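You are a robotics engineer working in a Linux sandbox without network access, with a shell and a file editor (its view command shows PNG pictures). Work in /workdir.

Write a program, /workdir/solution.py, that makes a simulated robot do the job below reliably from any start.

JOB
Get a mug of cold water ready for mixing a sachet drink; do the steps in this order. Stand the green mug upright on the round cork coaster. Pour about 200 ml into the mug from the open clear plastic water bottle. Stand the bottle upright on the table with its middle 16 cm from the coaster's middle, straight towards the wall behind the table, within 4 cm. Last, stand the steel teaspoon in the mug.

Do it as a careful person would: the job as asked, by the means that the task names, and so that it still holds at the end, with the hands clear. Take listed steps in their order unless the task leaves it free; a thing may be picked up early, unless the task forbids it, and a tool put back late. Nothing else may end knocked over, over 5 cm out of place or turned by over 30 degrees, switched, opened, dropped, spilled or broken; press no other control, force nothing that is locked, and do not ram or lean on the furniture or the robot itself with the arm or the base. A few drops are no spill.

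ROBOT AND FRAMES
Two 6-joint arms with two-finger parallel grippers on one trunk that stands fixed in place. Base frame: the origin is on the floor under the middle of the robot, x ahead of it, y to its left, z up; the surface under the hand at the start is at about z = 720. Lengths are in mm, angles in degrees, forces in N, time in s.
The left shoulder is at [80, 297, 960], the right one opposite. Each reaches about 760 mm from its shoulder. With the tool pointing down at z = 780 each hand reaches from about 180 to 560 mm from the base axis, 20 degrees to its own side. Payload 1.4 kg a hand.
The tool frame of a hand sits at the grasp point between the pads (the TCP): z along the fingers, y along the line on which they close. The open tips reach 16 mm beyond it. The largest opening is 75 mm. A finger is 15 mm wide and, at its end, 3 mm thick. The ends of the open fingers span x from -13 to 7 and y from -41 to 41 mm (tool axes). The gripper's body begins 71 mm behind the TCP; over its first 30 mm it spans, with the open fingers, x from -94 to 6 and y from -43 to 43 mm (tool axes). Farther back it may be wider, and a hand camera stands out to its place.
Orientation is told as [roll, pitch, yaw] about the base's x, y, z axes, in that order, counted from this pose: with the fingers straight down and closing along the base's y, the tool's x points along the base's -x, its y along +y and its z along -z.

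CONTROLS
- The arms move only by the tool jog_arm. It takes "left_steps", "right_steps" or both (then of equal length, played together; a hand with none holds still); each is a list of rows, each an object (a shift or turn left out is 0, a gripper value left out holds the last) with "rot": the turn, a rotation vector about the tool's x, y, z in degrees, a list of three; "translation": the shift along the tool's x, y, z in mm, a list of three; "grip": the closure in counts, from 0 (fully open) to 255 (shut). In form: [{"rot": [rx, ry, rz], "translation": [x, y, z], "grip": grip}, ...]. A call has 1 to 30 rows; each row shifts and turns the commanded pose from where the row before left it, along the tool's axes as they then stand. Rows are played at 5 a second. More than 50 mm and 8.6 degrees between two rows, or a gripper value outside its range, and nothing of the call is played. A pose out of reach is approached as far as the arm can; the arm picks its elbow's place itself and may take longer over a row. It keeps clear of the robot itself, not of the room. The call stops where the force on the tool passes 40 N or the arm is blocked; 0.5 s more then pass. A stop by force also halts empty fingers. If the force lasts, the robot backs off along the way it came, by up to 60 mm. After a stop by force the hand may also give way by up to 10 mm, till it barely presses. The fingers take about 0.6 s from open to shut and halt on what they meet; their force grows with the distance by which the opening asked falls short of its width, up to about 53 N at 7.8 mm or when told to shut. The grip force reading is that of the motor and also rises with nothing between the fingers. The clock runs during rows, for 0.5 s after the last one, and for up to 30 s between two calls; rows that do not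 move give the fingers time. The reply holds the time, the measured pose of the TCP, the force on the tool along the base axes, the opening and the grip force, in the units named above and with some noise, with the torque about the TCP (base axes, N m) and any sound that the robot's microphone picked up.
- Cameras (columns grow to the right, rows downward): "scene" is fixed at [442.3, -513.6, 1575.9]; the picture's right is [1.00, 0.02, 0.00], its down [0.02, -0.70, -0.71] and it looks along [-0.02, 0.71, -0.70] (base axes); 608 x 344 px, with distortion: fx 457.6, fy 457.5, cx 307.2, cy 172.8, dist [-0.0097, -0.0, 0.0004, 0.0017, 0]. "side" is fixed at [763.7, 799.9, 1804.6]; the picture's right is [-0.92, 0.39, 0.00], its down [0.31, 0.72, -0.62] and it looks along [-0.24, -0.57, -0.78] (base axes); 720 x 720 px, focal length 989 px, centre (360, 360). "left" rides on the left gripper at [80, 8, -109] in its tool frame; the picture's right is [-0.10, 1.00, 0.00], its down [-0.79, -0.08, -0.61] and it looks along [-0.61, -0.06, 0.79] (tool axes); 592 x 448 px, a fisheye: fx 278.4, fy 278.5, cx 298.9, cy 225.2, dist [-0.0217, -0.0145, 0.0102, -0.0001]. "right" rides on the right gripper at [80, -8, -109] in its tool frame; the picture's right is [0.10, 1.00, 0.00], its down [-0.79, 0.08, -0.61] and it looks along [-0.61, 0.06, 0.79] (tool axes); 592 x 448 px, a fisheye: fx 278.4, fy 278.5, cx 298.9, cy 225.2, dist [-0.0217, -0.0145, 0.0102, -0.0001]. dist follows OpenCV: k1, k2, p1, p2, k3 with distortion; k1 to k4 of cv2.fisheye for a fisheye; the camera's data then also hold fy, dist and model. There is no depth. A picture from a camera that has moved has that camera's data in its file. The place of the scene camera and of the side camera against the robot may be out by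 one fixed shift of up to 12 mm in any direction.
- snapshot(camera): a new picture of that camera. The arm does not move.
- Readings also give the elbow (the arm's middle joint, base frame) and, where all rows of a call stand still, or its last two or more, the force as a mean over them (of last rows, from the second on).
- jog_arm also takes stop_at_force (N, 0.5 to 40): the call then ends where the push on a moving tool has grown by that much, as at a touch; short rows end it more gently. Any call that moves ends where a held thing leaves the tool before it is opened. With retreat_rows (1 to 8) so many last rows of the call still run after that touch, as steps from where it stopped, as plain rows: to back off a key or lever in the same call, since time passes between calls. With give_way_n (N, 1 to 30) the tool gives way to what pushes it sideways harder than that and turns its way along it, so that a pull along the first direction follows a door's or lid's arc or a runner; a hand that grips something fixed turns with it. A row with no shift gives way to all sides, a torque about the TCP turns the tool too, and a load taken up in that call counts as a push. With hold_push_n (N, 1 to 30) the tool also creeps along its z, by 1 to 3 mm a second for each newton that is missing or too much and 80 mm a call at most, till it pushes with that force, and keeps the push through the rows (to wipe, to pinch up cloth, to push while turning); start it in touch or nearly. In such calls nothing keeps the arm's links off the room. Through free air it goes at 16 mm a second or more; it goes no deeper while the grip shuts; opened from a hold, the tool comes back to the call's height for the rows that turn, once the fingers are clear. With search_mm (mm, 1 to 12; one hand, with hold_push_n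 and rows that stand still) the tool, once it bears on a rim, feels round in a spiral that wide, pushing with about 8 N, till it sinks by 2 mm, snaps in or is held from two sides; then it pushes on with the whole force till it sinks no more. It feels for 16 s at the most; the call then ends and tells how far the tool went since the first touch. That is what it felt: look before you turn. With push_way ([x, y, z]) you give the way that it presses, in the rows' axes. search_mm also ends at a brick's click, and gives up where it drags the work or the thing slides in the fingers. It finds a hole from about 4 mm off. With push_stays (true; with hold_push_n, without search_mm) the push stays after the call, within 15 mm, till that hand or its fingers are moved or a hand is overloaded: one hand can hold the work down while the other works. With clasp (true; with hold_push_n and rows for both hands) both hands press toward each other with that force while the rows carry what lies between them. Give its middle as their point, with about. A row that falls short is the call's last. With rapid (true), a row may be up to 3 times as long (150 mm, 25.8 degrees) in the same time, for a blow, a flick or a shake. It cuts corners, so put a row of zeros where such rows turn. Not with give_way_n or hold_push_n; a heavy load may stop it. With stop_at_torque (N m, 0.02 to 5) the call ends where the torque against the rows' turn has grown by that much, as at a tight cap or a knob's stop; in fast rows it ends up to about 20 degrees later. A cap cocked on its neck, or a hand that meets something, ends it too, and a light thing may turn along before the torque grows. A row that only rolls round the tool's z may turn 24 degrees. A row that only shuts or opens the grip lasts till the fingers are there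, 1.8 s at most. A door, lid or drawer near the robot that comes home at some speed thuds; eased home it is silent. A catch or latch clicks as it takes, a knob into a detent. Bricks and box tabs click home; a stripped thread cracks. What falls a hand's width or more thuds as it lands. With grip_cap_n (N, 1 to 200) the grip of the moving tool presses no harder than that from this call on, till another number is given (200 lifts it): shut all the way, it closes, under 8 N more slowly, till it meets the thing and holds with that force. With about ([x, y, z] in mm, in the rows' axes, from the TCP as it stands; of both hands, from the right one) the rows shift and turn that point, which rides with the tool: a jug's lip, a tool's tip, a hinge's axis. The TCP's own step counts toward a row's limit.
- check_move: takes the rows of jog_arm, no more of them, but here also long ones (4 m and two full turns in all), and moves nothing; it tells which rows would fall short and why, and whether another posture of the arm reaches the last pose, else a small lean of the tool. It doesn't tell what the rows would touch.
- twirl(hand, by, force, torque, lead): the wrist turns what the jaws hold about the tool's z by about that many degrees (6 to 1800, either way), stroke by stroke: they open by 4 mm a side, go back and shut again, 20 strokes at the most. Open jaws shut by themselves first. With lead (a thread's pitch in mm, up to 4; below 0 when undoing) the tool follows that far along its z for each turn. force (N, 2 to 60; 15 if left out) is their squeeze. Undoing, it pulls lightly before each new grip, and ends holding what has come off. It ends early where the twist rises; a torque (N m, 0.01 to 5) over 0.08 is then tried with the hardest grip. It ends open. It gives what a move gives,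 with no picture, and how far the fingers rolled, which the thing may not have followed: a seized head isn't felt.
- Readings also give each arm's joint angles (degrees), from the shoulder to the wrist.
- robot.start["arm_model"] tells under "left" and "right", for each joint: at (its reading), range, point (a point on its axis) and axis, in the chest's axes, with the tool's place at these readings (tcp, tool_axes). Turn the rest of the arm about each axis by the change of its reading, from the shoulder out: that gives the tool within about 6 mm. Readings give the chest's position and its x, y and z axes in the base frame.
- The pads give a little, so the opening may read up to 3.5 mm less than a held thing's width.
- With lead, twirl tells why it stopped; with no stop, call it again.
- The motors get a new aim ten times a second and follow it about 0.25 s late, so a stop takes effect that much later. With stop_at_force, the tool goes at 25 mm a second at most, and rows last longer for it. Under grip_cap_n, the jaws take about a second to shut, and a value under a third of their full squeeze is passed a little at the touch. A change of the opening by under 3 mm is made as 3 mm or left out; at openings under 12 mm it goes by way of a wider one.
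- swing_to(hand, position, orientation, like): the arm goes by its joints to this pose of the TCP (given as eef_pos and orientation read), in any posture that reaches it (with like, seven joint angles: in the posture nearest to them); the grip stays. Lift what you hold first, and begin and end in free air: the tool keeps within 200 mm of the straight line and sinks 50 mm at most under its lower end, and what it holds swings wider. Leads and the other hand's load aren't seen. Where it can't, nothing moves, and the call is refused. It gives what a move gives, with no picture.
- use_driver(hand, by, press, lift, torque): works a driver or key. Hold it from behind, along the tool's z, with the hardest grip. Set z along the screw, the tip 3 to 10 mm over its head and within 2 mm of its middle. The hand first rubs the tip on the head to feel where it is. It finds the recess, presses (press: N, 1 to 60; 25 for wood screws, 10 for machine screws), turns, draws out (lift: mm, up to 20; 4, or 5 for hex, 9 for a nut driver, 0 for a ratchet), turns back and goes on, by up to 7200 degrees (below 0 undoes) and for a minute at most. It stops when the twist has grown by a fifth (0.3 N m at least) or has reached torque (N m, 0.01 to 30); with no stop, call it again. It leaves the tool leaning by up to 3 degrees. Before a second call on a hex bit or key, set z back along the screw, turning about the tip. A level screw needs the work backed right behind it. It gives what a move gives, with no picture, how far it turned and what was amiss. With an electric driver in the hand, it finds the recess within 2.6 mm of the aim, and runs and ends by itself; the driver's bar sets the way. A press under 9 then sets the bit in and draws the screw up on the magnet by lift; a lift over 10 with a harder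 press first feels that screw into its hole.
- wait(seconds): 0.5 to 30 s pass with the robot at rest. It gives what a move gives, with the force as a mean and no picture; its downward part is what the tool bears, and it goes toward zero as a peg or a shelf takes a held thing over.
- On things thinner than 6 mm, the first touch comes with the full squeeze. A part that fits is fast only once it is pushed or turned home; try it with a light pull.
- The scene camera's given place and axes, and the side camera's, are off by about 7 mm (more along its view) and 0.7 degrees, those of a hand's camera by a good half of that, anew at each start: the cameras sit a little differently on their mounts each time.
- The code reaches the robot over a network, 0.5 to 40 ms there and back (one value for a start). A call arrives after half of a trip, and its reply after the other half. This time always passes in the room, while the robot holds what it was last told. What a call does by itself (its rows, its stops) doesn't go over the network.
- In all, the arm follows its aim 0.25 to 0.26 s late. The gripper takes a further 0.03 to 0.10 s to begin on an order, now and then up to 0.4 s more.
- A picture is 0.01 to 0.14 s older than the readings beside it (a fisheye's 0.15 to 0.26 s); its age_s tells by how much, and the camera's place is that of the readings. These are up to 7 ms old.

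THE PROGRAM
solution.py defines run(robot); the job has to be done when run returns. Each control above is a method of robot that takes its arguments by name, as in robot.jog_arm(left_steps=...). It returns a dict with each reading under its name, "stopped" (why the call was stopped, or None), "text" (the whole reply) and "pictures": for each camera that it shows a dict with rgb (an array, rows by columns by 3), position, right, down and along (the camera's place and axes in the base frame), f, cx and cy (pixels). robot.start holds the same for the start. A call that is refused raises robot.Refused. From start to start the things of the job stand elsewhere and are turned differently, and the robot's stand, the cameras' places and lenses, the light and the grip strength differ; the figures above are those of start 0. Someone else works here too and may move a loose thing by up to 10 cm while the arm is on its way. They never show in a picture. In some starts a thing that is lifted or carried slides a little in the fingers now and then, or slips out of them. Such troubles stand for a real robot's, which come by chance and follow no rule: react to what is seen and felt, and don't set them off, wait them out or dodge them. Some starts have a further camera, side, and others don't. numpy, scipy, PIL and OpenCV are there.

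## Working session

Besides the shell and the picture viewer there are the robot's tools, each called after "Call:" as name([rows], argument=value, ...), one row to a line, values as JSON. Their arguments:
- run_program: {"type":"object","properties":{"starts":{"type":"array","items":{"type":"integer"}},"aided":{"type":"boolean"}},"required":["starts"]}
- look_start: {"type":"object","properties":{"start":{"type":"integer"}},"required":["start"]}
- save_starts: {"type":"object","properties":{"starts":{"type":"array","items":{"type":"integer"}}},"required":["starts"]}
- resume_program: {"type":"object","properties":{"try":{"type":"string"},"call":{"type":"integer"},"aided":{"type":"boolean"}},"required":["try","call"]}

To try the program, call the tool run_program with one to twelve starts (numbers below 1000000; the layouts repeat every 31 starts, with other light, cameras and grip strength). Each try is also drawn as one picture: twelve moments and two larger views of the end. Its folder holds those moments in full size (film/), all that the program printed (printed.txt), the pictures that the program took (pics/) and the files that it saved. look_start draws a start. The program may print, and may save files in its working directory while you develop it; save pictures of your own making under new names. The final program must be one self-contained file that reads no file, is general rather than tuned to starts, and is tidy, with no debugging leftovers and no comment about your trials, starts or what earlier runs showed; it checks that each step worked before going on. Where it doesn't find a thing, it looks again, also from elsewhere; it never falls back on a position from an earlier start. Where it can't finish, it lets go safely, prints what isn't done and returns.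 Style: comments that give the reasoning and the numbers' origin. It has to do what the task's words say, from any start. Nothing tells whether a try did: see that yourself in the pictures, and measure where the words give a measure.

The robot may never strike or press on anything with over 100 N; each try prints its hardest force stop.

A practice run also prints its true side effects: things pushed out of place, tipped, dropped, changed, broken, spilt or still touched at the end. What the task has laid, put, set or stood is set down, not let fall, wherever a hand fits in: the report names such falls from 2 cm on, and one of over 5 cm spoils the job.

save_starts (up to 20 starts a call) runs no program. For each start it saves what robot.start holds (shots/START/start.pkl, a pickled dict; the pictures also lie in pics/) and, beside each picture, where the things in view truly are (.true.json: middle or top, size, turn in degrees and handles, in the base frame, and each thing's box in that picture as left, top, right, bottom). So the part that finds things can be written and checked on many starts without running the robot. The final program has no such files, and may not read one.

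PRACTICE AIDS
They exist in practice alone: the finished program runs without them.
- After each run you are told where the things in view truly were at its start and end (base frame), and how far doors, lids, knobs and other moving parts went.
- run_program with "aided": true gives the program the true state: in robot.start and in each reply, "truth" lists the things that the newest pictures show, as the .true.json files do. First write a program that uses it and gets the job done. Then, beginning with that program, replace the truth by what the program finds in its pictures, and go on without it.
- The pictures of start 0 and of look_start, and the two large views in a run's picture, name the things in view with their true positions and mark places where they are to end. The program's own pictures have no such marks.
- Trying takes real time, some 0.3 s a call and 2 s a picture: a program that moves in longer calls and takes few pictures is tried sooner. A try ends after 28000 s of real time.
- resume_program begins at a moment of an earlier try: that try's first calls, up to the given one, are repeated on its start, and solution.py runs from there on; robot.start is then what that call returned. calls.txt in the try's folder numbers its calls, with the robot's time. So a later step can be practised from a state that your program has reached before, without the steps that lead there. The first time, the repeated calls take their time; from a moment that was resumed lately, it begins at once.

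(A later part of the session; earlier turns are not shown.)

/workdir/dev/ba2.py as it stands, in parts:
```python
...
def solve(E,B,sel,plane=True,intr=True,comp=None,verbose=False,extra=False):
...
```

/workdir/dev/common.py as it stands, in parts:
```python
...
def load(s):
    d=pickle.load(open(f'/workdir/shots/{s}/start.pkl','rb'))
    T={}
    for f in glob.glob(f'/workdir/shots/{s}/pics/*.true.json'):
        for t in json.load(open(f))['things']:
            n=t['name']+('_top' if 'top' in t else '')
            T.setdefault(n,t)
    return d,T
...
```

```bash
mkdir -p /workdir/dev/parts; cd /workdir/dev; cat > parts/00_head.py <<'E'
"""Get a mug of cold water ready for a sachet drink.

Lengths are in mm, angles in degrees, volumes in ml. A pose is a 4 x 4 matrix in the
base frame; most helpers also take whole arrays of poses.
"""
import itertools

import cv2
import numpy as np
from scipy import ndimage
from scipy.optimize import least_squares
from scipy.spatial.transform import Rotation

TABLE_Z = 720.0


class Trouble(Exception):
    """A step cannot be done, or did not work."""


# --------------------------------------------------------------------------- poses

def shift(x=0.0, y=0.0, z=0.0):
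    xyz = np.stack(np.broadcast_arrays(x, y, z), -1)
    pose = np.tile(np.eye(4), xyz.shape[:-1] + (1, 1))
    pose[..., :3, 3] = xyz
    return pose


def turn(axis, degrees):
    angle = np.radians(degrees)
    i, j = {"x": (1, 2), "y": (2, 0), "z": (0, 1)}[axis]
    pose = np.tile(np.eye(4), np.shape(angle) + (1, 1))
    pose[..., i, i] = pose[..., j, j] = np.cos(angle)
    pose[..., j, i] = np.sin(angle)
    pose[..., i, j] = -np.sin(angle)
    return pose


def make_pose(position, rotation):
    pose = shift(*position)
    pose[:3, :3] = rotation.as_matrix()
    return pose


def apply(pose, points):
    """The points (n x 3) as one pose, or each of many, carries them."""
    return np.asarray(points, float) @ np.swapaxes(pose[..., :3, :3], -1, -2) + pose[..., None, :3, 3]


def turn_vector(pose):
    return Rotation.from_matrix(pose[..., :3, :3]).as_rotvec(degrees=True)


def straight(start, end, step=10.0, step_angle=3.0):
    """Poses on the straight way from start (left out) to end."""
    way = end[:3, 3] - start[:3, 3]
    spin = turn_vector(inv(start) @ end)
    count = int(max(norm(way) / step, norm(spin) / step_angle)) + 1
    share = np.arange(1, count + 1)[:, None] / count
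    poses = shift(*(start[:3, 3] + share * way).T)
    poses[:, :3, :3] = start[:3, :3] @ Rotation.from_rotvec(share * spin, degrees=True).as_matrix()
    return poses


def norm(vectors):
    return np.linalg.norm(vectors, axis=-1)


def unit(vectors):
    return vectors / norm(vectors)[..., None]


def bearing(vector):
    return np.degrees(np.arctan2(vector[..., 1], vector[..., 0]))


def heading(degrees):
    angle = np.radians(degrees)
    return np.stack([np.cos(angle), np.sin(angle), 0 * angle], -1)


def grid(*ranges):
    """Every combination of the ranges, as one flat array for each."""
    return [axis.ravel().astype(float) for axis in np.meshgrid(*ranges, indexing="ij")]


inv = np.linalg.inv
DOWN = turn("y", 180)  # the tool at roll, pitch and yaw 0

E
cat > parts/10_kin.py <<'E'

# ---------------------------------------------------------------------- kinematics
# The lengths and limits are those of robot.start["arm_model"]. The right arm mirrors
# the left, so `side` (+1 left, -1 right) is all that tells them apart.

JOINTS = [0, 1, 3, 4, 5, 6]  # the third of the seven readings is not a real joint
LIMITS = np.array([[-148, 173], [-88, 118], [2, 175], [-88, 88], [2, 178], [-118, 118]], float)
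UPPER_ARM, FOREARM, WRIST_DROP = 264.0, (245.0, 60.0), 74.0
WRIST_TO_TCP = (44.0, 0.0, 166.3)
ELBOW_STRAIGHT = np.degrees(np.arctan2(FOREARM[1], FOREARM[0]))  # joint 3 at full stretch


def chain(side, q):
    """The frames of the six joints, then the tool's."""
    q = np.moveaxis(np.asarray(q, float), -1, 0)
    links = [shift(60, 300 * side, 960) @ turn("z", -side * q[0]),
             shift(x=20) @ turn("y", q[1]),
             shift(z=UPPER_ARM) @ turn("y", q[2] - 90),
             shift(FOREARM[0], 0, FOREARM[1]) @ turn("y", q[3] - 90),
             shift(z=-WRIST_DROP) @ turn("x", side * (q[4] - 90)),
             turn("z", side * q[5]),
             DOWN @ shift(*WRIST_TO_TCP)]
    return list(itertools.accumulate(links, np.matmul))


def forward(side, q):
    return chain(side, q)[-1]


def inverse(side, pose):
    """The joint angles for a tool pose, elbow up; NaN where it is out of reach."""
    wrist = (pose @ inv(shift(*WRIST_TO_TCP)))[..., :3, 3] - [60, 300 * side, 960]
    swivel = bearing(wrist)
    rest = turn("z", -swivel) @ pose @ DOWN  # = turn y, then x, then z
    pitch = np.arctan2(rest[..., 0, 2], rest[..., 2, 2])
    yaw = -np.degrees(np.arcsin(rest[..., 1, 2].clip(-1, 1)))
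    roll = np.degrees(np.arctan2(rest[..., 1, 0], rest[..., 1, 1]))
    out = norm(wrist[..., :2]) - 20 + WRIST_DROP * np.sin(pitch)
    up = wrist[..., 2] + WRIST_DROP * np.cos(pitch)
    a, b, c = UPPER_ARM, np.hypot(*FOREARM), np.hypot(out, up)
    with np.errstate(invalid="ignore"):
        elbow = 180 + ELBOW_STRAIGHT - np.degrees(np.arccos((a * a + b * b - c * c) / (2 * a * b)))
        shoulder = np.degrees(np.arctan2(out, up) - np.arccos((a * a + c * c - b * b) / (2 * a * c)))
    return np.stack([-side * swivel, shoulder, elbow, np.degrees(pitch) + 180 - shoulder - elbow,
                     90 + side * yaw, side * roll], -1)


def torques(side, q, masses):
    """What the masses, each (kg, index of its frame, place in that frame), put on each joint (N m)."""
    frames = chain(side, q)
    axes = [-side * frames[0][..., :3, 2]] + [frame[..., :3, 1] for frame in frames[1:4]]
    axes += [side * frames[4][..., :3, 0], side * frames[5][..., :3, 2]]
    total = np.zeros(np.shape(q))
    for mass, link, place in masses:
        centre = apply(frames[link], [place])[..., 0, :]
        for j in range(min(link, 5) + 1):
            moment = np.cross(centre - frames[j][..., :3, 3], [0, 0, -9.81e-3 * mass])
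            total[..., j] += (moment * axes[j]).sum(-1)
    return total

E
cat > parts/20_cam.py <<'E'

# ------------------------------------------------------------------------- cameras

class View:
    """A picture of a hand's fisheye camera, and the posture that it was taken in."""

    def __init__(self, arm, picture):
        self.arm = arm
        self.joints = arm.bent_joints()
        self.rgb = picture["rgb"]
        self.focal = np.array([picture["f"], picture["fy"]])
        self.centre = np.array([picture["cx"], picture["cy"]])
        self.dist = np.r_[np.asarray(picture["dist"])[::-1], 1.0]
        self.place()

    def place(self):
        """Sets the poses of the tool and the camera by the arm's calibration."""
        self.tool = forward(self.arm.side, self.joints + self.arm.offsets)
        self.pose = self.tool @ self.arm.mount
        self.eye = self.pose[:3, 3]

    def pixels(self, points):
        local = (np.asarray(points, float) - self.eye) @ self.pose[:3, :3]
        across = norm(local[..., :2]) + 1e-9
        angle = np.arctan2(across, local[..., 2])
        scale = angle * np.polyval(self.dist, angle ** 2) / across
        return local[..., :2] * scale[..., None] * self.focal + self.centre

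    def own_rays(self, pixels):
        """The directions of the pixels in the camera's axes."""
        flat = (np.asarray(pixels, float) - self.centre) / self.focal
        angle = radius = norm(flat) + 1e-9
        for _ in range(5):
            angle = radius / np.polyval(self.dist, angle ** 2)
        return np.concatenate([flat * (np.sin(angle) / radius)[..., None], np.cos(angle)[..., None]], -1)

    def on_level(self, pixels, z):
        """Where the pixels' rays come down to height z."""
        rays = self.own_rays(pixels) @ self.pose[:3, :3].T
        return self.eye + rays * ((z - self.eye[2]) / np.minimum(rays[..., 2:], -1e-3))

    def sample(self, image, points):
        """The image's values where the points lie in the picture."""
        pixels = self.pixels(points).astype(np.float32)
        flat = pixels.reshape(-1, pixels.shape[-2], 2)
        values = cv2.remap(image, flat, None, cv2.INTER_LINEAR)
        return values.reshape(pixels.shape[:-1] + image.shape[2:])

E
cat > parts/30_arm.py <<'E'

# ---------------------------------------------------------------------------- arms
# Three things part a commanded posture from the true one:
#   friction and load keep the motors short of their aim (seen in the readings);
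#   links and gears bend under weight and have play (the same at every start);
#   each joint's zero is off by some degrees (found anew by `calibrate`).
# The constants were fitted to camera poses recovered from pictures in many postures.

LINK_MASSES = [(1.5, 1, (0, 0, 132)), (1.0, 2, (122, 0, 30)), (0.45, 3, (0, 0, -37)),
               (0.35, 4, (0, 0, -20)), (0.6, 5, (0, 0, -80))]
BENDING = np.array([0.0, 0.05, 0.05, 0.38, 1.1, 0.0])          # degrees per N m of the arm's weight
LOAD_BENDING = np.array([0.0, 0.05, 0.05, 0.4, 0.6, 0.6])      # degrees per N m of a load
PLAY = np.array([0.10, 0.03, 0.03, 0.03, 0.03, 0.04])          # degrees, against the last motion
FRICTION = np.array([0.14, 0.55, 0.45, 0.30, 0.25, 0.26])      # degrees that a motor trails by
SOFTNESS = np.array([0.0, 0.0, 0.0, 0.0, 0.0, 0.0])            # degrees that a motor yields per N m
OPENING = 75.0


class Arm:
    """One arm, steered in true poses."""

    def __init__(self, robot, name):
        self.robot, self.name = robot, name
        self.side = 1 if name == "left" else -1
        self.reply = robot.start
        self.offsets = np.zeros(6)
        self.motion = np.zeros(6)  # the way each joint last went, -1 to 1
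        self.trim = np.zeros(6)    # what the aim still needed beyond the model
        self.load = []             # the held thing, as an entry for `torques`
        self.aim = self.read_pose()
        picture = robot.start["pictures"][name]
        axes = Rotation.from_matrix(np.column_stack([picture[key] for key in ("right", "down", "along")]))
        self.mount = inv(self.aim) @ make_pose(picture["position"], axes)

    def read(self, key):
        return np.asarray(self.reply[f"{self.name}_{key}"], float)

    def read_pose(self):
        angles = Rotation.from_euler("xyz", self.read("orientation"), degrees=True)
        return make_pose(self.read("eef_pos"), angles) @ DOWN

    def bending(self, q):
        return (BENDING * torques(self.side, q, LINK_MASSES)
                + LOAD_BENDING * torques(self.side, q, self.load))

    def bent_joints(self):
        q = self.read("joint angles")[JOINTS]
        return q + self.bending(q) - PLAY * self.motion

    @property
    def joints(self):
        return self.bent_joints() + self.offsets

    @property
    def pose(self):
        return forward(self.side, self.joints)

    @property
    def width(self):
        return float(self.read("grip_width"))

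    def call(self, rows, **options):
        self.reply = self.robot.jog_arm(**{f"{self.name}_steps": rows}, **options)
        return self.reply["stopped"]

    def follow(self, path, speed=150.0, **options):
        """Goes through closely spaced postures at about `speed` mm/s; tells why it stopped, if it did."""
        path = np.vstack([self.joints, path])
        poses = forward(self.side, path)
        # A degree counts as 5 mm, which keeps turning as far inside a row's limit as shifting.
        steps = np.maximum(norm(np.diff(poses[:, :3, 3], axis=0)),
                           5 * norm(turn_vector(inv(poses[:-1]) @ poses[1:])))
        along = np.r_[0, np.cumsum(steps + 1e-6)]
        count = int(along[-1] / (speed / 5) * 1.25) + 1
        marks = np.linspace(0, 1, count + 1)
        marks -= 0.25 * np.sin(2 * np.pi * marks) / (2 * np.pi)  # eases in and out
        postures = np.column_stack([np.interp(marks * along[-1], along, q) for q in path.T])
        for first in range(1, count + 1, 30):
            rows = [self.row_to(postures[i], postures[i] - postures[i - 1])
                    for i in range(first, min(first + 30, count + 1))]
            stopped = self.call(rows, **options)
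            if stopped:
                self.aim, self.trim = self.read_pose(), np.zeros(6)
                return stopped
        return None

    def row_to(self, q, change):
        """The row that brings the true joints to q, with all that is known of the arm allowed for."""
        self.motion = (self.motion + change / 0.15).clip(-1, 1)
        aim = forward(self.side, q - self.offsets - self.bending(q) + self.trim
                      + (FRICTION + PLAY) * self.motion - SOFTNESS * torques(self.side, q, self.load))
        step = inv(self.aim) @ aim
        self.aim = aim
        return {"translation": step[:3, 3].tolist(), "rot": turn_vector(step).tolist()}

    def settle(self, q, within=1.5):
        """Nudges the aim until the readings put the tool within so many mm of posture q."""
        goal = forward(self.side, q)
        for _ in range(5):
            miss = inv(goal) @ self.pose
            if max(norm(miss[:3, 3]), 3 * norm(turn_vector(miss))) < within:
                return
            error = q - self.joints
            self.trim = (self.trim + (0.7 * error).clip(-2, 2)).clip(-5, 5)
            self.call([self.row_to(q, 0 * error)])

    def move(self, path, speed=150.0, within=None):
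        """Follows a path through free air."""
        stopped = self.follow(path, speed)
        if stopped:
            raise Trouble(f"the {self.name} arm was stopped: {stopped}")
        if within:
            self.settle(path[-1], within)

    def line(self, *poses):
        """The postures of straight ways from here through the poses."""
        corners = [self.pose, *poses]
        return inverse(self.side, np.concatenate([straight(a, b) for a, b in zip(corners, corners[1:])]))

    def swing(self, q):
        """The postures from here to q with all joints turning evenly."""
        return np.linspace(self.joints, q, int(abs(q - self.joints).max() / 2) + 2)[1:]

    def grip(self, width, force=200):
        self.call([{"grip": int(round(255 * (1 - width / OPENING)))}], grip_cap_n=force)

    def look(self):
        # A fisheye's picture is up to 0.26 s old, so the arm first comes to rest.
        self.reply = self.robot.wait(seconds=0.5)
        return View(self, self.robot.snapshot(camera=self.name)["pictures"][self.name])

E
cat > parts/40_calib.py <<'E'

# --------------------------------------------------------------------- calibration
# The survey postures turn every joint widely (which is what tells the joints' zeros
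# apart), show the whole work area many times over, and keep the fingers 8 cm above a
# standing bottle. PARK is out of the other arm's way.

PARK = np.array([-30, -20, 100, 70, 90, 0], float)
SURVEY = np.array([[-24, -7, 103, 74, 67, 5], [61, 14, 79, 74, 135, 97], [48, 13, 81, 68, 100, 65],
                   [54, 23, 65, 76, 116, 31], [-34, 19, 73, 80, 58, -57], [-43, -7, 98, 67, 45, -87],
                   [-45, -18, 112, 57, 48, -62], [8, -51, 130, 54, 94, -81], PARK], float)
FINGERTIPS = np.array([[5.5, -39.3, 16.0], [5.5, 39.3, 16.0]])  # their corners nearest the camera


def find_hand(views):
    """What all of an arm's pictures share: the mask of the clear field, and the fingertips' pixels."""
    # The dark hand stays put while the bright room moves behind it.
    bright = np.percentile([view.rgb.max(2) for view in views], 65, axis=0).astype(np.float32)
    tips, limits = [], []
    for u, v in views[0].pixels(apply(views[0].tool, FINGERTIPS)).astype(int):
        window = cv2.resize(bright[v - 35:v + 45, u - 35:u + 35], None, fx=4, fy=4, interpolation=cv2.INTER_CUBIC)
        limits.append((np.percentile(window, 3) + np.median(window)) / 2)
        parts, _ = ndimage.label(window < limits[-1])
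        rows, columns = np.nonzero(parts == np.bincount(parts[-1], minlength=2)[1:].argmax() + 1)
        tips.append([u - 35.4 + columns[rows < rows.min() + 6].mean() / 4, v - 35.5 + rows.min() / 4])
    dark = ndimage.binary_opening(bright < 1.1 * max(limits), iterations=1)
    parts, _ = ndimage.label(dark)
    hand = ndimage.binary_fill_holes(parts == np.bincount(parts[-40:, 250:350].ravel(), minlength=2)[1:].argmax() + 1)
    rows, columns = np.indices(bright.shape)
    lens = np.hypot(columns - views[0].centre[0], rows - views[0].centre[1]) < 285
    return lens & ~ndimage.binary_dilation(hand, iterations=4), np.array(tips)


def match_views(views):
    """Spots seen in two views: both views' indices and both rays, in the cameras' axes."""
    sift = cv2.SIFT_create(contrastThreshold=0.008, enable_precise_upscale=True)  # wood grain is faint
    spots = []
    for view in views:
        keys, looks = sift.detectAndCompute(cv2.cvtColor(view.rgb, cv2.COLOR_RGB2GRAY),
                                            view.arm.field.astype(np.uint8))
        spots.append((view.own_rays([key.pt for key in keys]), np.sqrt(looks / looks.sum(1, keepdims=True))))
    found = []
    for i, j in itertools.combinations(range(len(views)), 2):
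        distance = np.sqrt((2 - 2 * spots[i][1] @ spots[j][1].T).clip(0))
        partner = distance.argmin(1)
        best, second = np.partition(distance, 1, axis=1)[:, :2].T
        sure = (distance.argmin(0)[partner] == np.arange(len(partner))) & (best < 0.75 * second)
        a, b = spots[i][0][sure], spots[j][0][partner[sure]]
        if len(a) < 12:
            continue
        _, agree = cv2.findEssentialMat(a[:, :2] / a[:, 2:], b[:, :2] / b[:, 2:], np.eye(3),
                                        cv2.USAC_ACCURATE, 0.999, 0.004)
        if agree is not None and agree.sum() >= 12:
            keep = np.flatnonzero(agree)[:120]  # no one pair shall outvote the others
            found.append((np.full(len(keep), i), np.full(len(keep), j), a[keep], b[keep]))
    if len(found) < len(views):
        raise Trouble("the survey pictures have too little in common to calibrate the arms")
    return [np.concatenate(column) for column in zip(*found)]


def calibrate(arms, views):
    """Finds the joints' zeros and the cameras' mounts that make all views agree.

    The two rays of a matched spot must meet, most of them on the table top, and the
    fingertips must appear where they are.
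    """
    groups = [[i for i, view in enumerate(views) if view.arm is arm] for arm in arms]
    tip_rays = []
    for arm, group in zip(arms, groups):
        arm.field, tips = find_hand([views[i] for i in group])
        tip_rays.append(views[group[0]].own_rays(tips))
    first, second, first_rays, second_rays = match_views(views)
    joints = np.array([view.joints for view in views])
    given_mounts = [arm.mount for arm in arms]

    def mount(k, x):
        return make_pose(x[6:9], Rotation.identity()) @ given_mounts[k] @ make_pose(
            (0, 0, 0), Rotation.from_rotvec(x[9:], degrees=True))

    def errors(x):
        """In pixels: how far the rays miss each other, the table top and the fingertips."""
        poses, tips = np.zeros((len(views), 4, 4)), []
        for k, (arm, own) in enumerate(zip(arms, x.reshape(2, 12))):
            poses[groups[k]] = forward(arm.side, joints[groups[k]] + own[:6]) @ mount(k, own)
            tips.append((unit(apply(inv(mount(k, own)), FINGERTIPS)) - tip_rays[k])[:, :2].ravel())
        a = np.einsum("nij,nj->ni", poses[first, :3, :3], first_rays)
        b = np.einsum("nij,nj->ni", poses[second, :3, :3], second_rays)
        base = poses[first, :3, 3] - poses[second, :3, 3]
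        apart = (np.cross(a, b) * base).sum(1) / np.hypot(norm(np.cross(a, base)), norm(np.cross(b, base)))
        a_down, b_down = np.maximum(-a[:, 2], 0.05), np.maximum(-b[:, 2], 0.05)
        a_far, b_far = (poses[first, 2, 3] - TABLE_Z) / a_down, (poses[second, 2, 3] - TABLE_Z) / b_down
        gap = (base + a * a_far[:, None] - b * b_far[:, None])[:, :2]
        off_table = (gap * unit(base[:, :2])).sum(1) / np.hypot(a_far / a_down, b_far / b_down)
        return views[0].focal[0] * np.concatenate([apart, off_table, *tips])

    # How far each unknown may be expected to be out: six zeros, the mount's shift, its turn.
    spread = np.tile([3, 0.5, 0.8, 4, 3, 3, 5, 5, 5, 0.3, 0.3, 0.3], 2)
    x, count = np.zeros(24), len(first)
    # The tolerance shrinks, so that false matches and spots off the table drop out.
    for step, tolerance in enumerate([40, 20, 10, 5, 3, 2, 3, 2, 1.5, 1, 1, 0.7, 0.7, 0.7]):
        error = errors(x)
        slopes = np.column_stack([(errors(x + 1e-4 * d) - error) / 1e-4 for d in np.eye(24)])
        weights = 0.2 / (1 + (error / tolerance) ** 2) ** 2
        weights[count:2 * count] *= step >= 6
        weights[2 * count:] = 6 / (1 + (error[2 * count:] / max(tolerance, 4)) ** 2)
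        x -= np.linalg.solve((slopes.T * weights) @ slopes + np.diag(spread ** -2.0),
                             slopes.T @ (weights * error) + x / spread ** 2)
    left_over = np.median(abs(errors(x)[:count]))
    print(f"calibrated on {count} matches, {left_over:.2f} px left over")
    if left_over > 1.0:
        raise Trouble("the survey pictures do not agree with the arms' model")
    for k, (arm, own) in enumerate(zip(arms, x.reshape(2, 12))):
        arm.offsets, arm.mount = own[:6], mount(k, own)
    for view in views:
        view.place()


def survey(arms):
    """Lifts both arms clear, photographs the table from all survey postures, and calibrates."""
    for arm in arms:
        # Straight up first, in case the hand starts low; tipping it keeps joint 4 in range.
        pose = arm.pose
        if pose[2, 3] < 1000:
            raised = shift(*pose[:2, 3], 1030) @ turn("y", -15) @ DOWN
            arm.move(arm.line(raised))
        arm.move(arm.swing(PARK))
    views = []
    for arm in arms:
        for posture in SURVEY:
            arm.move(arm.swing(posture))
            views.append(arm.look())
    calibrate(arms, views)
    return views

E
cat > build.py <<'E'
import glob,sys
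def source(extra=None):
    s=''.join(open(f).read() for f in sorted(glob.glob('/workdir/dev/parts/*.py')))
    if extra: s+='\n'+open(extra).read()
    return s.rstrip('\n')+'\n'
if __name__=='__main__':
    open('/workdir/solution.py','w').write(source(sys.argv[1] if len(sys.argv)>1 else None))
E
cat > hooks.py <<'E'
import pickle, time
class Rec:
    def __init__(s,robot): s.r=robot; s.log=[]; s.Refused=robot.Refused; s.start=robot.start
    def __getattr__(s,n):
        def f(**k):
            o=getattr(s.r,n)(**k); s.log.append((n,k,o)); return o
        return f
VIEWS=[]
_vi=View.__init__
def _vi2(s,arm,pic):
    _vi(s,arm,pic); VIEWS.append(dict(name=arm.name,joints=s.joints,pic=pic,tag=TAG[0],width=arm.width,truth=arm.reply.get('truth'),clock=arm.reply['clock'],load=list(arm.load)))
View.__init__=_vi2
TAG=['survey']
def dump(robot,arms,**k):
    pickle.dump(dict(start=robot.start,views=VIEWS,arms={a.name:dict(offsets=a.offsets,mount=a.mount,field=getattr(a,'field',None)) for a in arms},
      log=[(n,kk,{a:b for a,b in o.items() if a!='pictures'}) for n,kk,o in robot.log],**k),open('rec.pkl','wb'))
np.set_printoptions(precision=2,suppress=True,linewidth=200)
E
cat hooks.py > x1.py; cat >> x1.py <<'E'
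def run(robot):
    robot=Rec(robot); arms=L,R=Arm(robot,'left'),Arm(robot,'right')
    try:
        t=time.process_time(); survey(arms); print('cpu',time.process_time()-t)
        for a in arms: print(a.offsets,a.mount[:3,3])
        TAG[0]='hand'
        eye=shift(400,200,1060)@turn('z',-90)@turn('y',-62)@DOWN
        q=inverse(1,eye); print(q); L.move(L.swing(q)); print((inv(eye)@L.pose)[:3,3]); L.settle(q); print((inv(eye)@L.pose)[:3,3])
        other=[]
        for sp,p in((0,20),(90,20),(-90,20)):
            P=shift(380,-90,985)@turn('y',-p)@turn('z',sp)@DOWN; q=inverse(-1,P); print(q)
            R.move(R.swing(q)); print((inv(P)@R.pose)[:3,3]); R.settle(q); print((inv(P)@R.pose)[:3,3],R.trim)
            L.look(); other.append((R.joints,R.pose))
        dump(robot,arms,other=other)
    except Exception:
        dump(robot,arms); raise
E
python3 build.py x1.py
```

```text
(no output)
```

Call:
run_program(starts=[1], aided=true)

```text
start 1: the program ran to its end; ended at 120 s after 79 calls; force stops 0; side effects: none; picture: runs/006_start1/film.png
truly, at the start (base frame, mm): mug middle [544.0, 112.0, 767.0], turned -131.0 degrees; coaster top [386.0, 32.0, 726.0], turned -90.0 degrees; water bottle middle [377.0, -98.0, 826.0], turned -169.0 degrees; pale worktable top top [628.0, -290.0, 720.0], turned -90.0 degrees; teaspoon middle [434.0, 298.0, 727.0], turned -13.0 degrees; lid middle [550.0, -200.0, 726.0], turned -90.0 degrees; coaster middle [386.0, 32.0, 723.0], turned -90.0 degrees; kettle base middle [730.0, -430.0, 732.0], turned -90.0 degrees; drink sachet middle [604.0, -599.0, 725.0], turned 82.0 degrees; tear strip middle [645.0, -605.0, 725.0], turned 82.0 degrees; kettle lid middle [830.0, -248.0, 926.0], turned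 to -0.0 degrees (shut 0.0, open 78.0); kettle switch middle [830.0, -354.0, 937.0], turned to 0.0 degrees (shut 0.0, open 14.0); electric kettle middle [830.0, -283.0, 829.0], turned -90.0 degrees
truly, at the end (base frame, mm): mug middle [544.0, 112.0, 767.0], turned -131.0 degrees; coaster top [386.0, 32.0, 726.0], turned -90.0 degrees; water bottle middle [377.0, -98.0, 826.0], turned -169.0 degrees; pale worktable top top [628.0, -290.0, 720.0], turned -90.0 degrees; teaspoon middle [434.0, 298.0, 727.0], turned -13.0 degrees; coaster middle [386.0, 32.0, 723.0], turned -90.0 degrees; lid middle [550.0, -200.0, 726.0], turned -90.0 degrees
truly, parts that move: kettle lid turns from 0 (shut) to 78 (open) degrees: -0 at the start, -0 to -0 on the way, -0 at the end; kettle switch turns from 0 (shut) to 14 (open) degrees: 0 at the start, 0 to 0 on the way, 0 at the end
calibrated on 3568 matches, 0.37 px left over
cpu 6.843622184
[ 1.4   0.13 -0.4   2.03  1.72 -4.08] [  84.15   10.72 -112.05]
[-0.52  0.03 -0.19  3.59  0.14  1.13] [  81.9    -7.98 -118.73]
[ -4.4   18.19  76.59  93.43  28.32 -99.31]
[ 21.15 -16.42 -28.94]
[ 8.22 -5.16 -3.87]
[ 34.6   16.92  83.52  62.88 101.2   32.95]
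[ 0.61 -1.56  0.58]
[-0.7   0.51  0.42] [ 0.15  0.17 -0.33  0.13  0.07 -0.1 ]
[ 43.99  16.44  87.4   61.49 103.74 -47.79]
[-1.12  0.08  0.69]
[-1.12  0.08  0.69] [ 0.15  0.17 -0.33  0.13  0.07 -0.1 ]
[ 32.25   3.77 102.59  56.53 100.52 120.66]
[ 1.44 -1.99  0.73]
[-1.01  0.27  0.43] [ 1.58  0.12 -1.06  1.68  1.21  5.  ]
```

```bash
cd /workdir/dev; cat > lab.py <<'E'
import pickle,glob,json,numpy as np,cv2,types,sys
import build
S=types.ModuleType('S'); exec(compile(build.source(),'solution_src','exec'),S.__dict__)
globals().update({k:v for k,v in S.__dict__.items() if not k.startswith('__')})
np.set_printoptions(precision=2,suppress=True,linewidth=200)
class FA: pass
def rec(path):
    D=pickle.load(open(f'/workdir/runs/{path}/rec.pkl','rb')); arms={}
    for n,a in D['arms'].items():
        o=FA(); o.__dict__.update(a); o.name=n; o.side=1 if n=='left' else -1; arms[n]=o
    V=[]
    for v in D['views']:
        a=arms[v['name']]; a.bent_joints=lambda v=v:v['joints']; a.width=v['width']; w=S.View(a,v['pic']); w.tag=v['tag']; w.truth=tr(v['truth']); w.clock=v['clock']; w.width=v['width']; V.append(w)
    return D,arms,V
def tr(l):
    T={}
    for t in l or []: T.setdefault(t['name']+('_top' if 'top' in t else ''),t)
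    return T
def mont(ims,cols,name='o.png'):
    ims=list(ims); h=max(i.shape[0] for i in ims); w=max(i.shape[1] for i in ims)
    ims=[np.pad(i if i.ndim==3 else np.dstack([i]*3),((0,h-i.shape[0]),(0,w-i.shape[1]),(0,0))) for i in ims]
    while len(ims)%cols: ims.append(np.zeros_like(ims[0]))
    cv2.imwrite('/workdir/dev/'+name,np.vstack([np.hstack(ims[i:i+cols]) for i in range(0,len(ims),cols)])[:,:,::-1])
def line(im,uv,col=(255,0,0),closed=False): cv2.polylines(im,[np.int32(np.asarray(uv)*16)],closed,col,1,cv2.LINE_AA,4)
def label(im,t): cv2.putText(im,str(t),(4,16),0,0.5,(255,0,0),1,cv2.LINE_AA); return im
def circ(c,r,n=48): return np.asarray(c,float)+r*heading(np.linspace(0,360,n))
E
python3 -c "
from lab import *
D,arms,V=rec('006_start1'); ims=[]
for v,(q,P),ax in zip(V[-3:],D['other'],(0,1,1)):
    a,b=np.meshgrid(np.arange(-150,150,.5),np.arange(-300,40,.5)); X=np.zeros(a.shape+(3,)); X[...,ax]=a; X[...,2]=b
    im=v.sample(v.rgb,apply(P,X.reshape(-1,3)).reshape(X.shape)); im=(255*(im/255.)**.6).astype(np.uint8)
    for t in range(-150,150,50): cv2.line(im,(2*t+300,0),(2*t+300,680),(255,0,0) if t else (0,255,0),1); cv2.putText(im,str(t),(2*t+302,675),0,.4,(255,0,0))
    for t in range(-300,40,50): cv2.line(im,(0,2*t+600),(600,2*t+600),(255,0,0) if t else (0,255,0),1); cv2.putText(im,str(t),(2,2*t+598),0,.4,(255,0,0))
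    print(apply(inv(P),[v.eye])); ims.append(im)
mont(ims,3)
"
```

```text
[[-26.11 436.09 -48.84]]
[[-435.37  -30.2   -48.99]]
[[436.99  39.45 -45.89]]
```

View /workdir/dev/o.png

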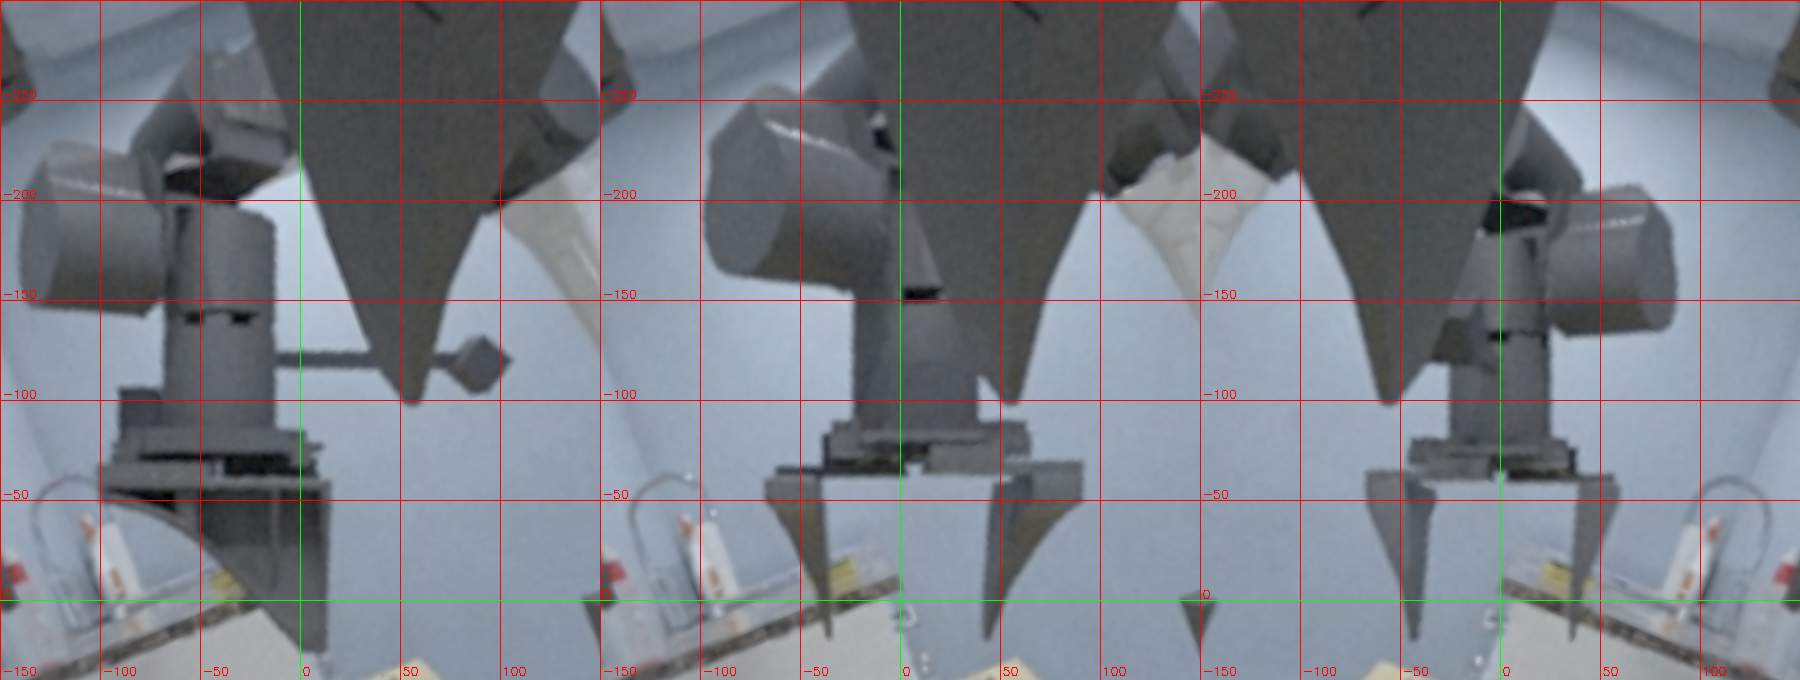

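```bash
cd /workdir/dev; cat hooks.py > x2.py; cat >> x2.py <<'E'
def hand(p,az,pitch,spin=0): return shift(*p)@turn('z',az)@turn('y',-pitch)@turn('z',spin)@DOWN
def run(robot):
    robot=Rec(robot); arms=L,R=Arm(robot,'left'),Arm(robot,'right')
    T={}
    for t in robot.start['truth']: T.setdefault(t['name'],t)
    try:
        survey(arms); TAG[0]='close'
        b=np.array(T['water bottle']['centre']); az=bearing(b-[60,-300,0])+25
        def go(A,P,lin=True):
            q=inverse(A.side,P); print(q); A.move(A.line(P) if lin else A.swing(q),within=1.5); A.look()
        p=b-75*heading(az); p[2]=1000; go(R,hand(p,az,45),False)
        for z,pi in((930,50),(890,55),(860,60),(840,65)):
            p[2]=z; go(R,hand(p,az,pi))
        p[2]=1000; go(R,hand(p,az,45)); R.move(R.swing(PARK))
        m=np.array(T['mug']['centre'])-19*heading(T['mug']['yaw']); az=bearing(m-[60,300,0])
        p=m-20*heading(az); p[2]=960; go(L,hand(p,az,30),False)
        p[2]=870; go(L,hand(p,az,30)); p=m-110*heading(az); p[2]=820; go(L,hand(p,az,50))
        s=np.array(T['teaspoon']['centre']); s[2]=900; go(L,hand(s,0,0)); s[2]=790; go(L,hand(s,0,0)); s[0]+=20; go(L,hand(s,70,0));  s[2]=760; s[1]-=90; go(L,hand(s,70,30))
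    finally: dump(robot,arms)
E
python3 build.py x2.py
```

```text
(no output)
```

Call:
run_program(starts=[3], aided=true)

```text
start 3: the program crashed; ended at 109 s after 86 calls; force stops 0; side effects: none; picture: runs/007_start3/film.png
truly, at the start (base frame, mm): mug middle [651.0, -27.0, 767.0], turned -110.0 degrees; coaster top [470.0, 67.0, 726.0], turned -90.0 degrees; water bottle middle [489.0, -123.0, 826.0], turned 77.0 degrees; pale worktable top top [627.0, -290.0, 720.0], turned -90.0 degrees; teaspoon middle [559.0, 275.0, 727.0], turned -40.0 degrees; coaster middle [470.0, 67.0, 723.0], turned -90.0 degrees
truly, at the end (base frame, mm): mug middle [651.0, -27.0, 767.0], turned -110.0 degrees; coaster top [470.0, 67.0, 726.0], turned -90.0 degrees; water bottle middle [489.0, -123.0, 826.0], turned 77.0 degrees; pale worktable top top [627.0, -290.0, 720.0], turned -90.0 degrees; teaspoon middle [559.0, 275.0, 727.0], turned -40.0 degrees
truly, parts that move: kettle lid turns from 0 (shut) to 78 (open) degrees: -0 at the start, -0 to -0 on the way, -0 at the end; kettle switch turns from 0 (shut) to 14 (open) degrees: 0 at the start, 0 to 0 on the way, 0 at the end
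calibrated on 3870 matches, 0.42 px left over
[ 10.3    1.56 106.14  33.73  64.74 -28.16]
[  8.91   2.72 124.15  10.13  61.51 -27.09]
[  7.53   6.34 134.22  -8.17  58.31 -25.62]
[  6.16  12.02 141.26 -25.76  55.17 -23.68]
[  4.85  18.69 145.94 -42.29  52.18 -21.22]
[ 10.3    1.56 106.14  33.73  64.74 -28.16]
[27.36   nan   nan   nan 90.    0.  ]
Traceback (most recent call last):
  File "solution.py", line 496, in run
    p=m-20*heading(az); p[2]=960; go(L,hand(p,az,30),False)
                                  ~~^^^^^^^^^^^^^^^^^^^^^^^
  File "solution.py", line 490, in go
    q=inverse(A.side,P); print(q); A.move(A.line(P) if lin else A.swing(q),within=1.5); A.look()
                                                                ~~~~~~~^^^
  File "solution.py", line 320, in swing
    return np.linspace(self.joints, q, int(abs(q - self.joints).max() / 2) + 2)[1:]
                                       ~~~^^^^^^^^^^^^^^^^^^^^^^^^^^^^^^^^
ValueError: cannot convert float NaN to integer
```

```bash
cd /workdir/dev; python3 -c "
from lab import *
D,arms,V=rec('007_start3'); b=np.array([489,-123,720.]); ims=[]
for v in V[-5:]:
    n=unit(np.cross(b-v.eye,[0,0,1.]))
    a,z=np.meshgrid(np.arange(-50,50,1/3),np.arange(230,-15,-1/3)); X=b+a[...,None]*n+z[...,None]*np.array([0,0,1.])
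    im=v.sample(v.rgb,X)
    for t in range(0,230,20): cv2.line(im,(0,690-3*t),(14,690-3*t),(255,0,0),1); cv2.putText(im,str(t),(16,694-3*t),0,.4,(255,0,0))
    for t in (-32,0,32): cv2.line(im,(150+3*t,0),(150+3*t,30),(255,0,0),1); cv2.line(im,(150+3*t,700),(150+3*t,730),(255,0,0),1)
    print(v.eye-b); ims.append(im)
top=np.hstack([V[k].rgb for k in(-5,-4,-2)]); bot=np.hstack(ims)
mont([top],1); mont([bot],1,'o2.png')
"
```

```text
[-133.8  -154.25  220.29]
[-133.51 -154.36  170.28]
[-134.2  -154.16  127.46]
[-132.83 -153.3    95.52]
[-131.57 -153.2   301.4 ]
```

View /workdir/dev/o.png

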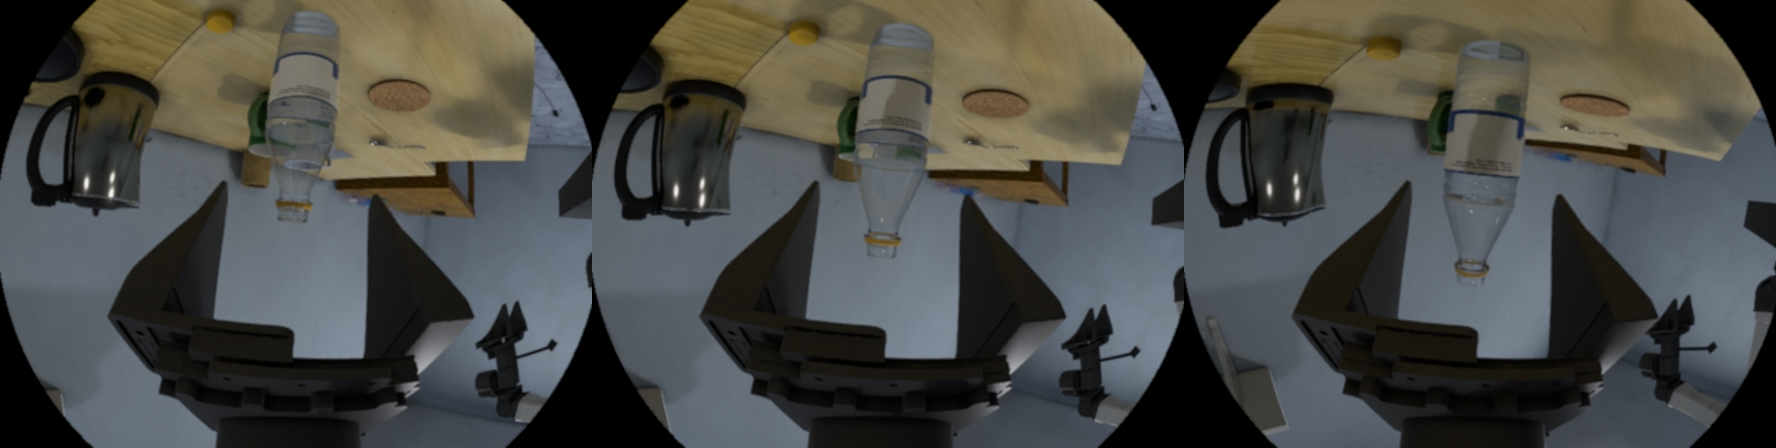

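View /workdir/dev/o2.png

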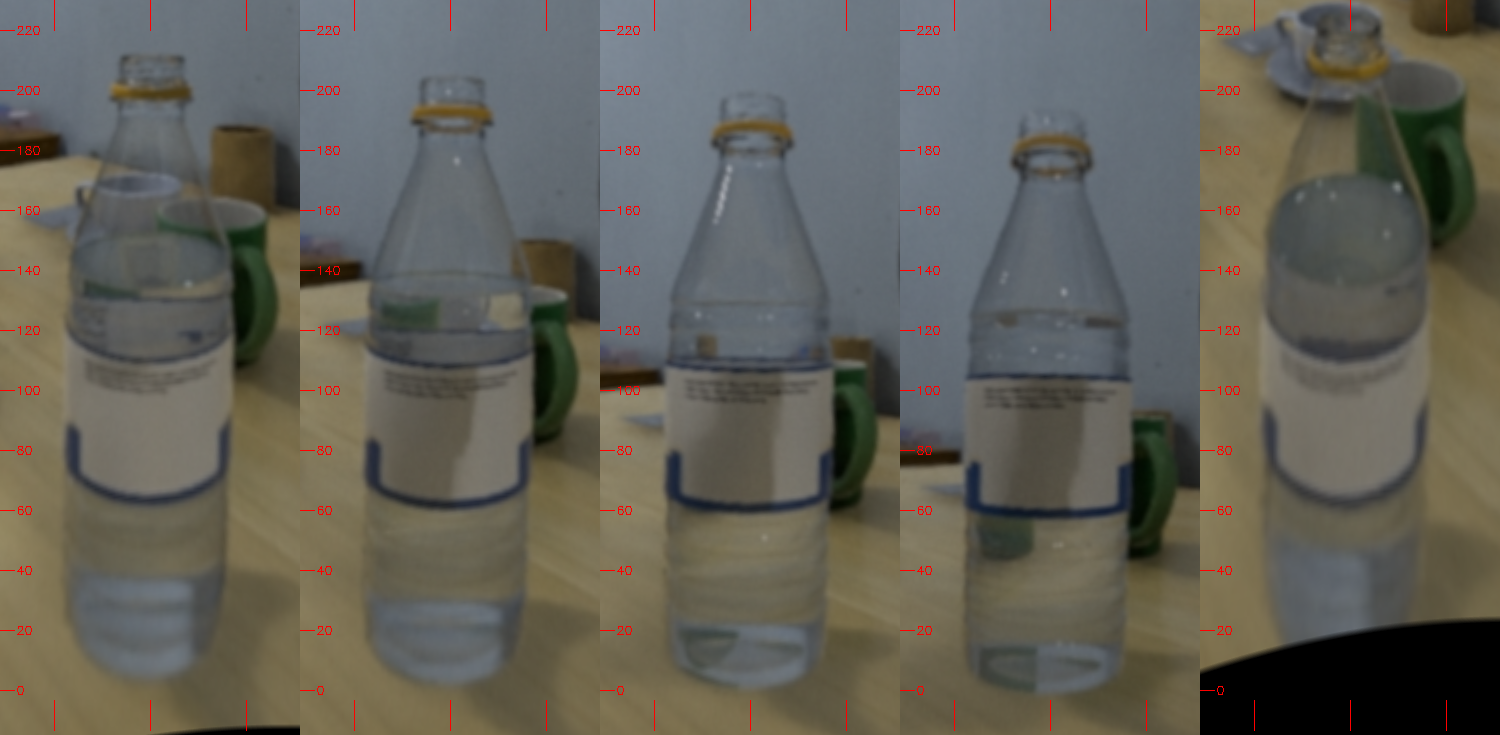

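```bash
cd /workdir/dev; python3 -c "
from lab import *
D,arms,V=rec('007_start3'); b=np.array([489,-123,720.]); ims=[]
print(arms['right'].offsets,arms['right'].mount[:3,3],arms['left'].offsets)
for v in [V[2],V[9],V[12],V[-5],V[-2],V[-1]]:
    im=v.rgb.copy(); print(v.truth['water bottle']['centre'],v.clock)
    for c,r in(([470,67,726],50),([550,-200,733],16),(b,32),(b+[0,0,213],13),([730,-430,735],93),([657.5,-9,815],39)): line(im,v.pixels(circ(c,r)))
    ims.append(im)
mont(ims,3)
for n,k,o in D['log'][-12:]:
    if 'right_joint angles' in o: print(n,o['right_joint angles'],o['right_eef_pos'],o['right_contact_force'])
"
```

```text
[ 2.22  0.65 -1.44 -6.2  -1.69  4.3 ] [  75.26   -6.65 -105.05] [-2.63  0.24 -0.24  0.16  1.52 -1.93]
[489.0, -123.0, 826.0] 16.6
[489.0, -123.0, 826.0] 45.0
[489.0, -123.0, 826.0] 56.0
[489.0, -123.0, 826.0] 93.0
[489.0, -123.0, 826.0] 100.4
[489.0, -123.0, 826.0] 105.5
jog_arm [2.3, 17.4, 0.0, 147.2, -35.6, 53.4, -26.0] [423.4, -201.5, 822.8] [-0.2, 0.2, 3.9]
jog_arm [2.6, 17.7, 0.0, 147.6, -37.0, 53.6, -25.4] [423.4, -200.0, 822.9] [-0.2, -1.9, 4.4]
wait [2.5, 17.8, 0.0, 147.6, -37.0, 53.6, -25.4] [423.4, -200.4, 822.4] [0.4, -0.2, 2.1]
jog_arm [8.2, 0.7, 0.0, 107.4, 38.9, 66.2, -32.5] [421.8, -201.6, 987.2] [-4.3, -1.7, -3.4]
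jog_arm [8.3, 0.7, 0.0, 107.2, 39.4, 66.5, -32.5] [420.7, -202.7, 987.1] [-3.2, 0.0, -1.9]
jog_arm [8.2, 0.7, 0.0, 107.1, 39.6, 66.5, -32.5] [420.0, -202.7, 986.9] [-0.4, -1.0, 0.0]
jog_arm [8.3, 0.7, 0.0, 107.2, 39.6, 66.5, -32.5] [419.9, -202.5, 986.8] [-0.5, -0.5, -0.2]
wait [8.3, 0.7, 0.0, 107.2, 39.6, 66.5, -32.5] [419.9, -202.5, 986.8] [-1.2, -0.7, 0.1]
jog_arm [-32.4, -21.3, 0.0, 101.2, 76.4, 91.4, -4.1] [234.4, -419.2, 1070.8] [-1.0, 0.0, -4.6]
```

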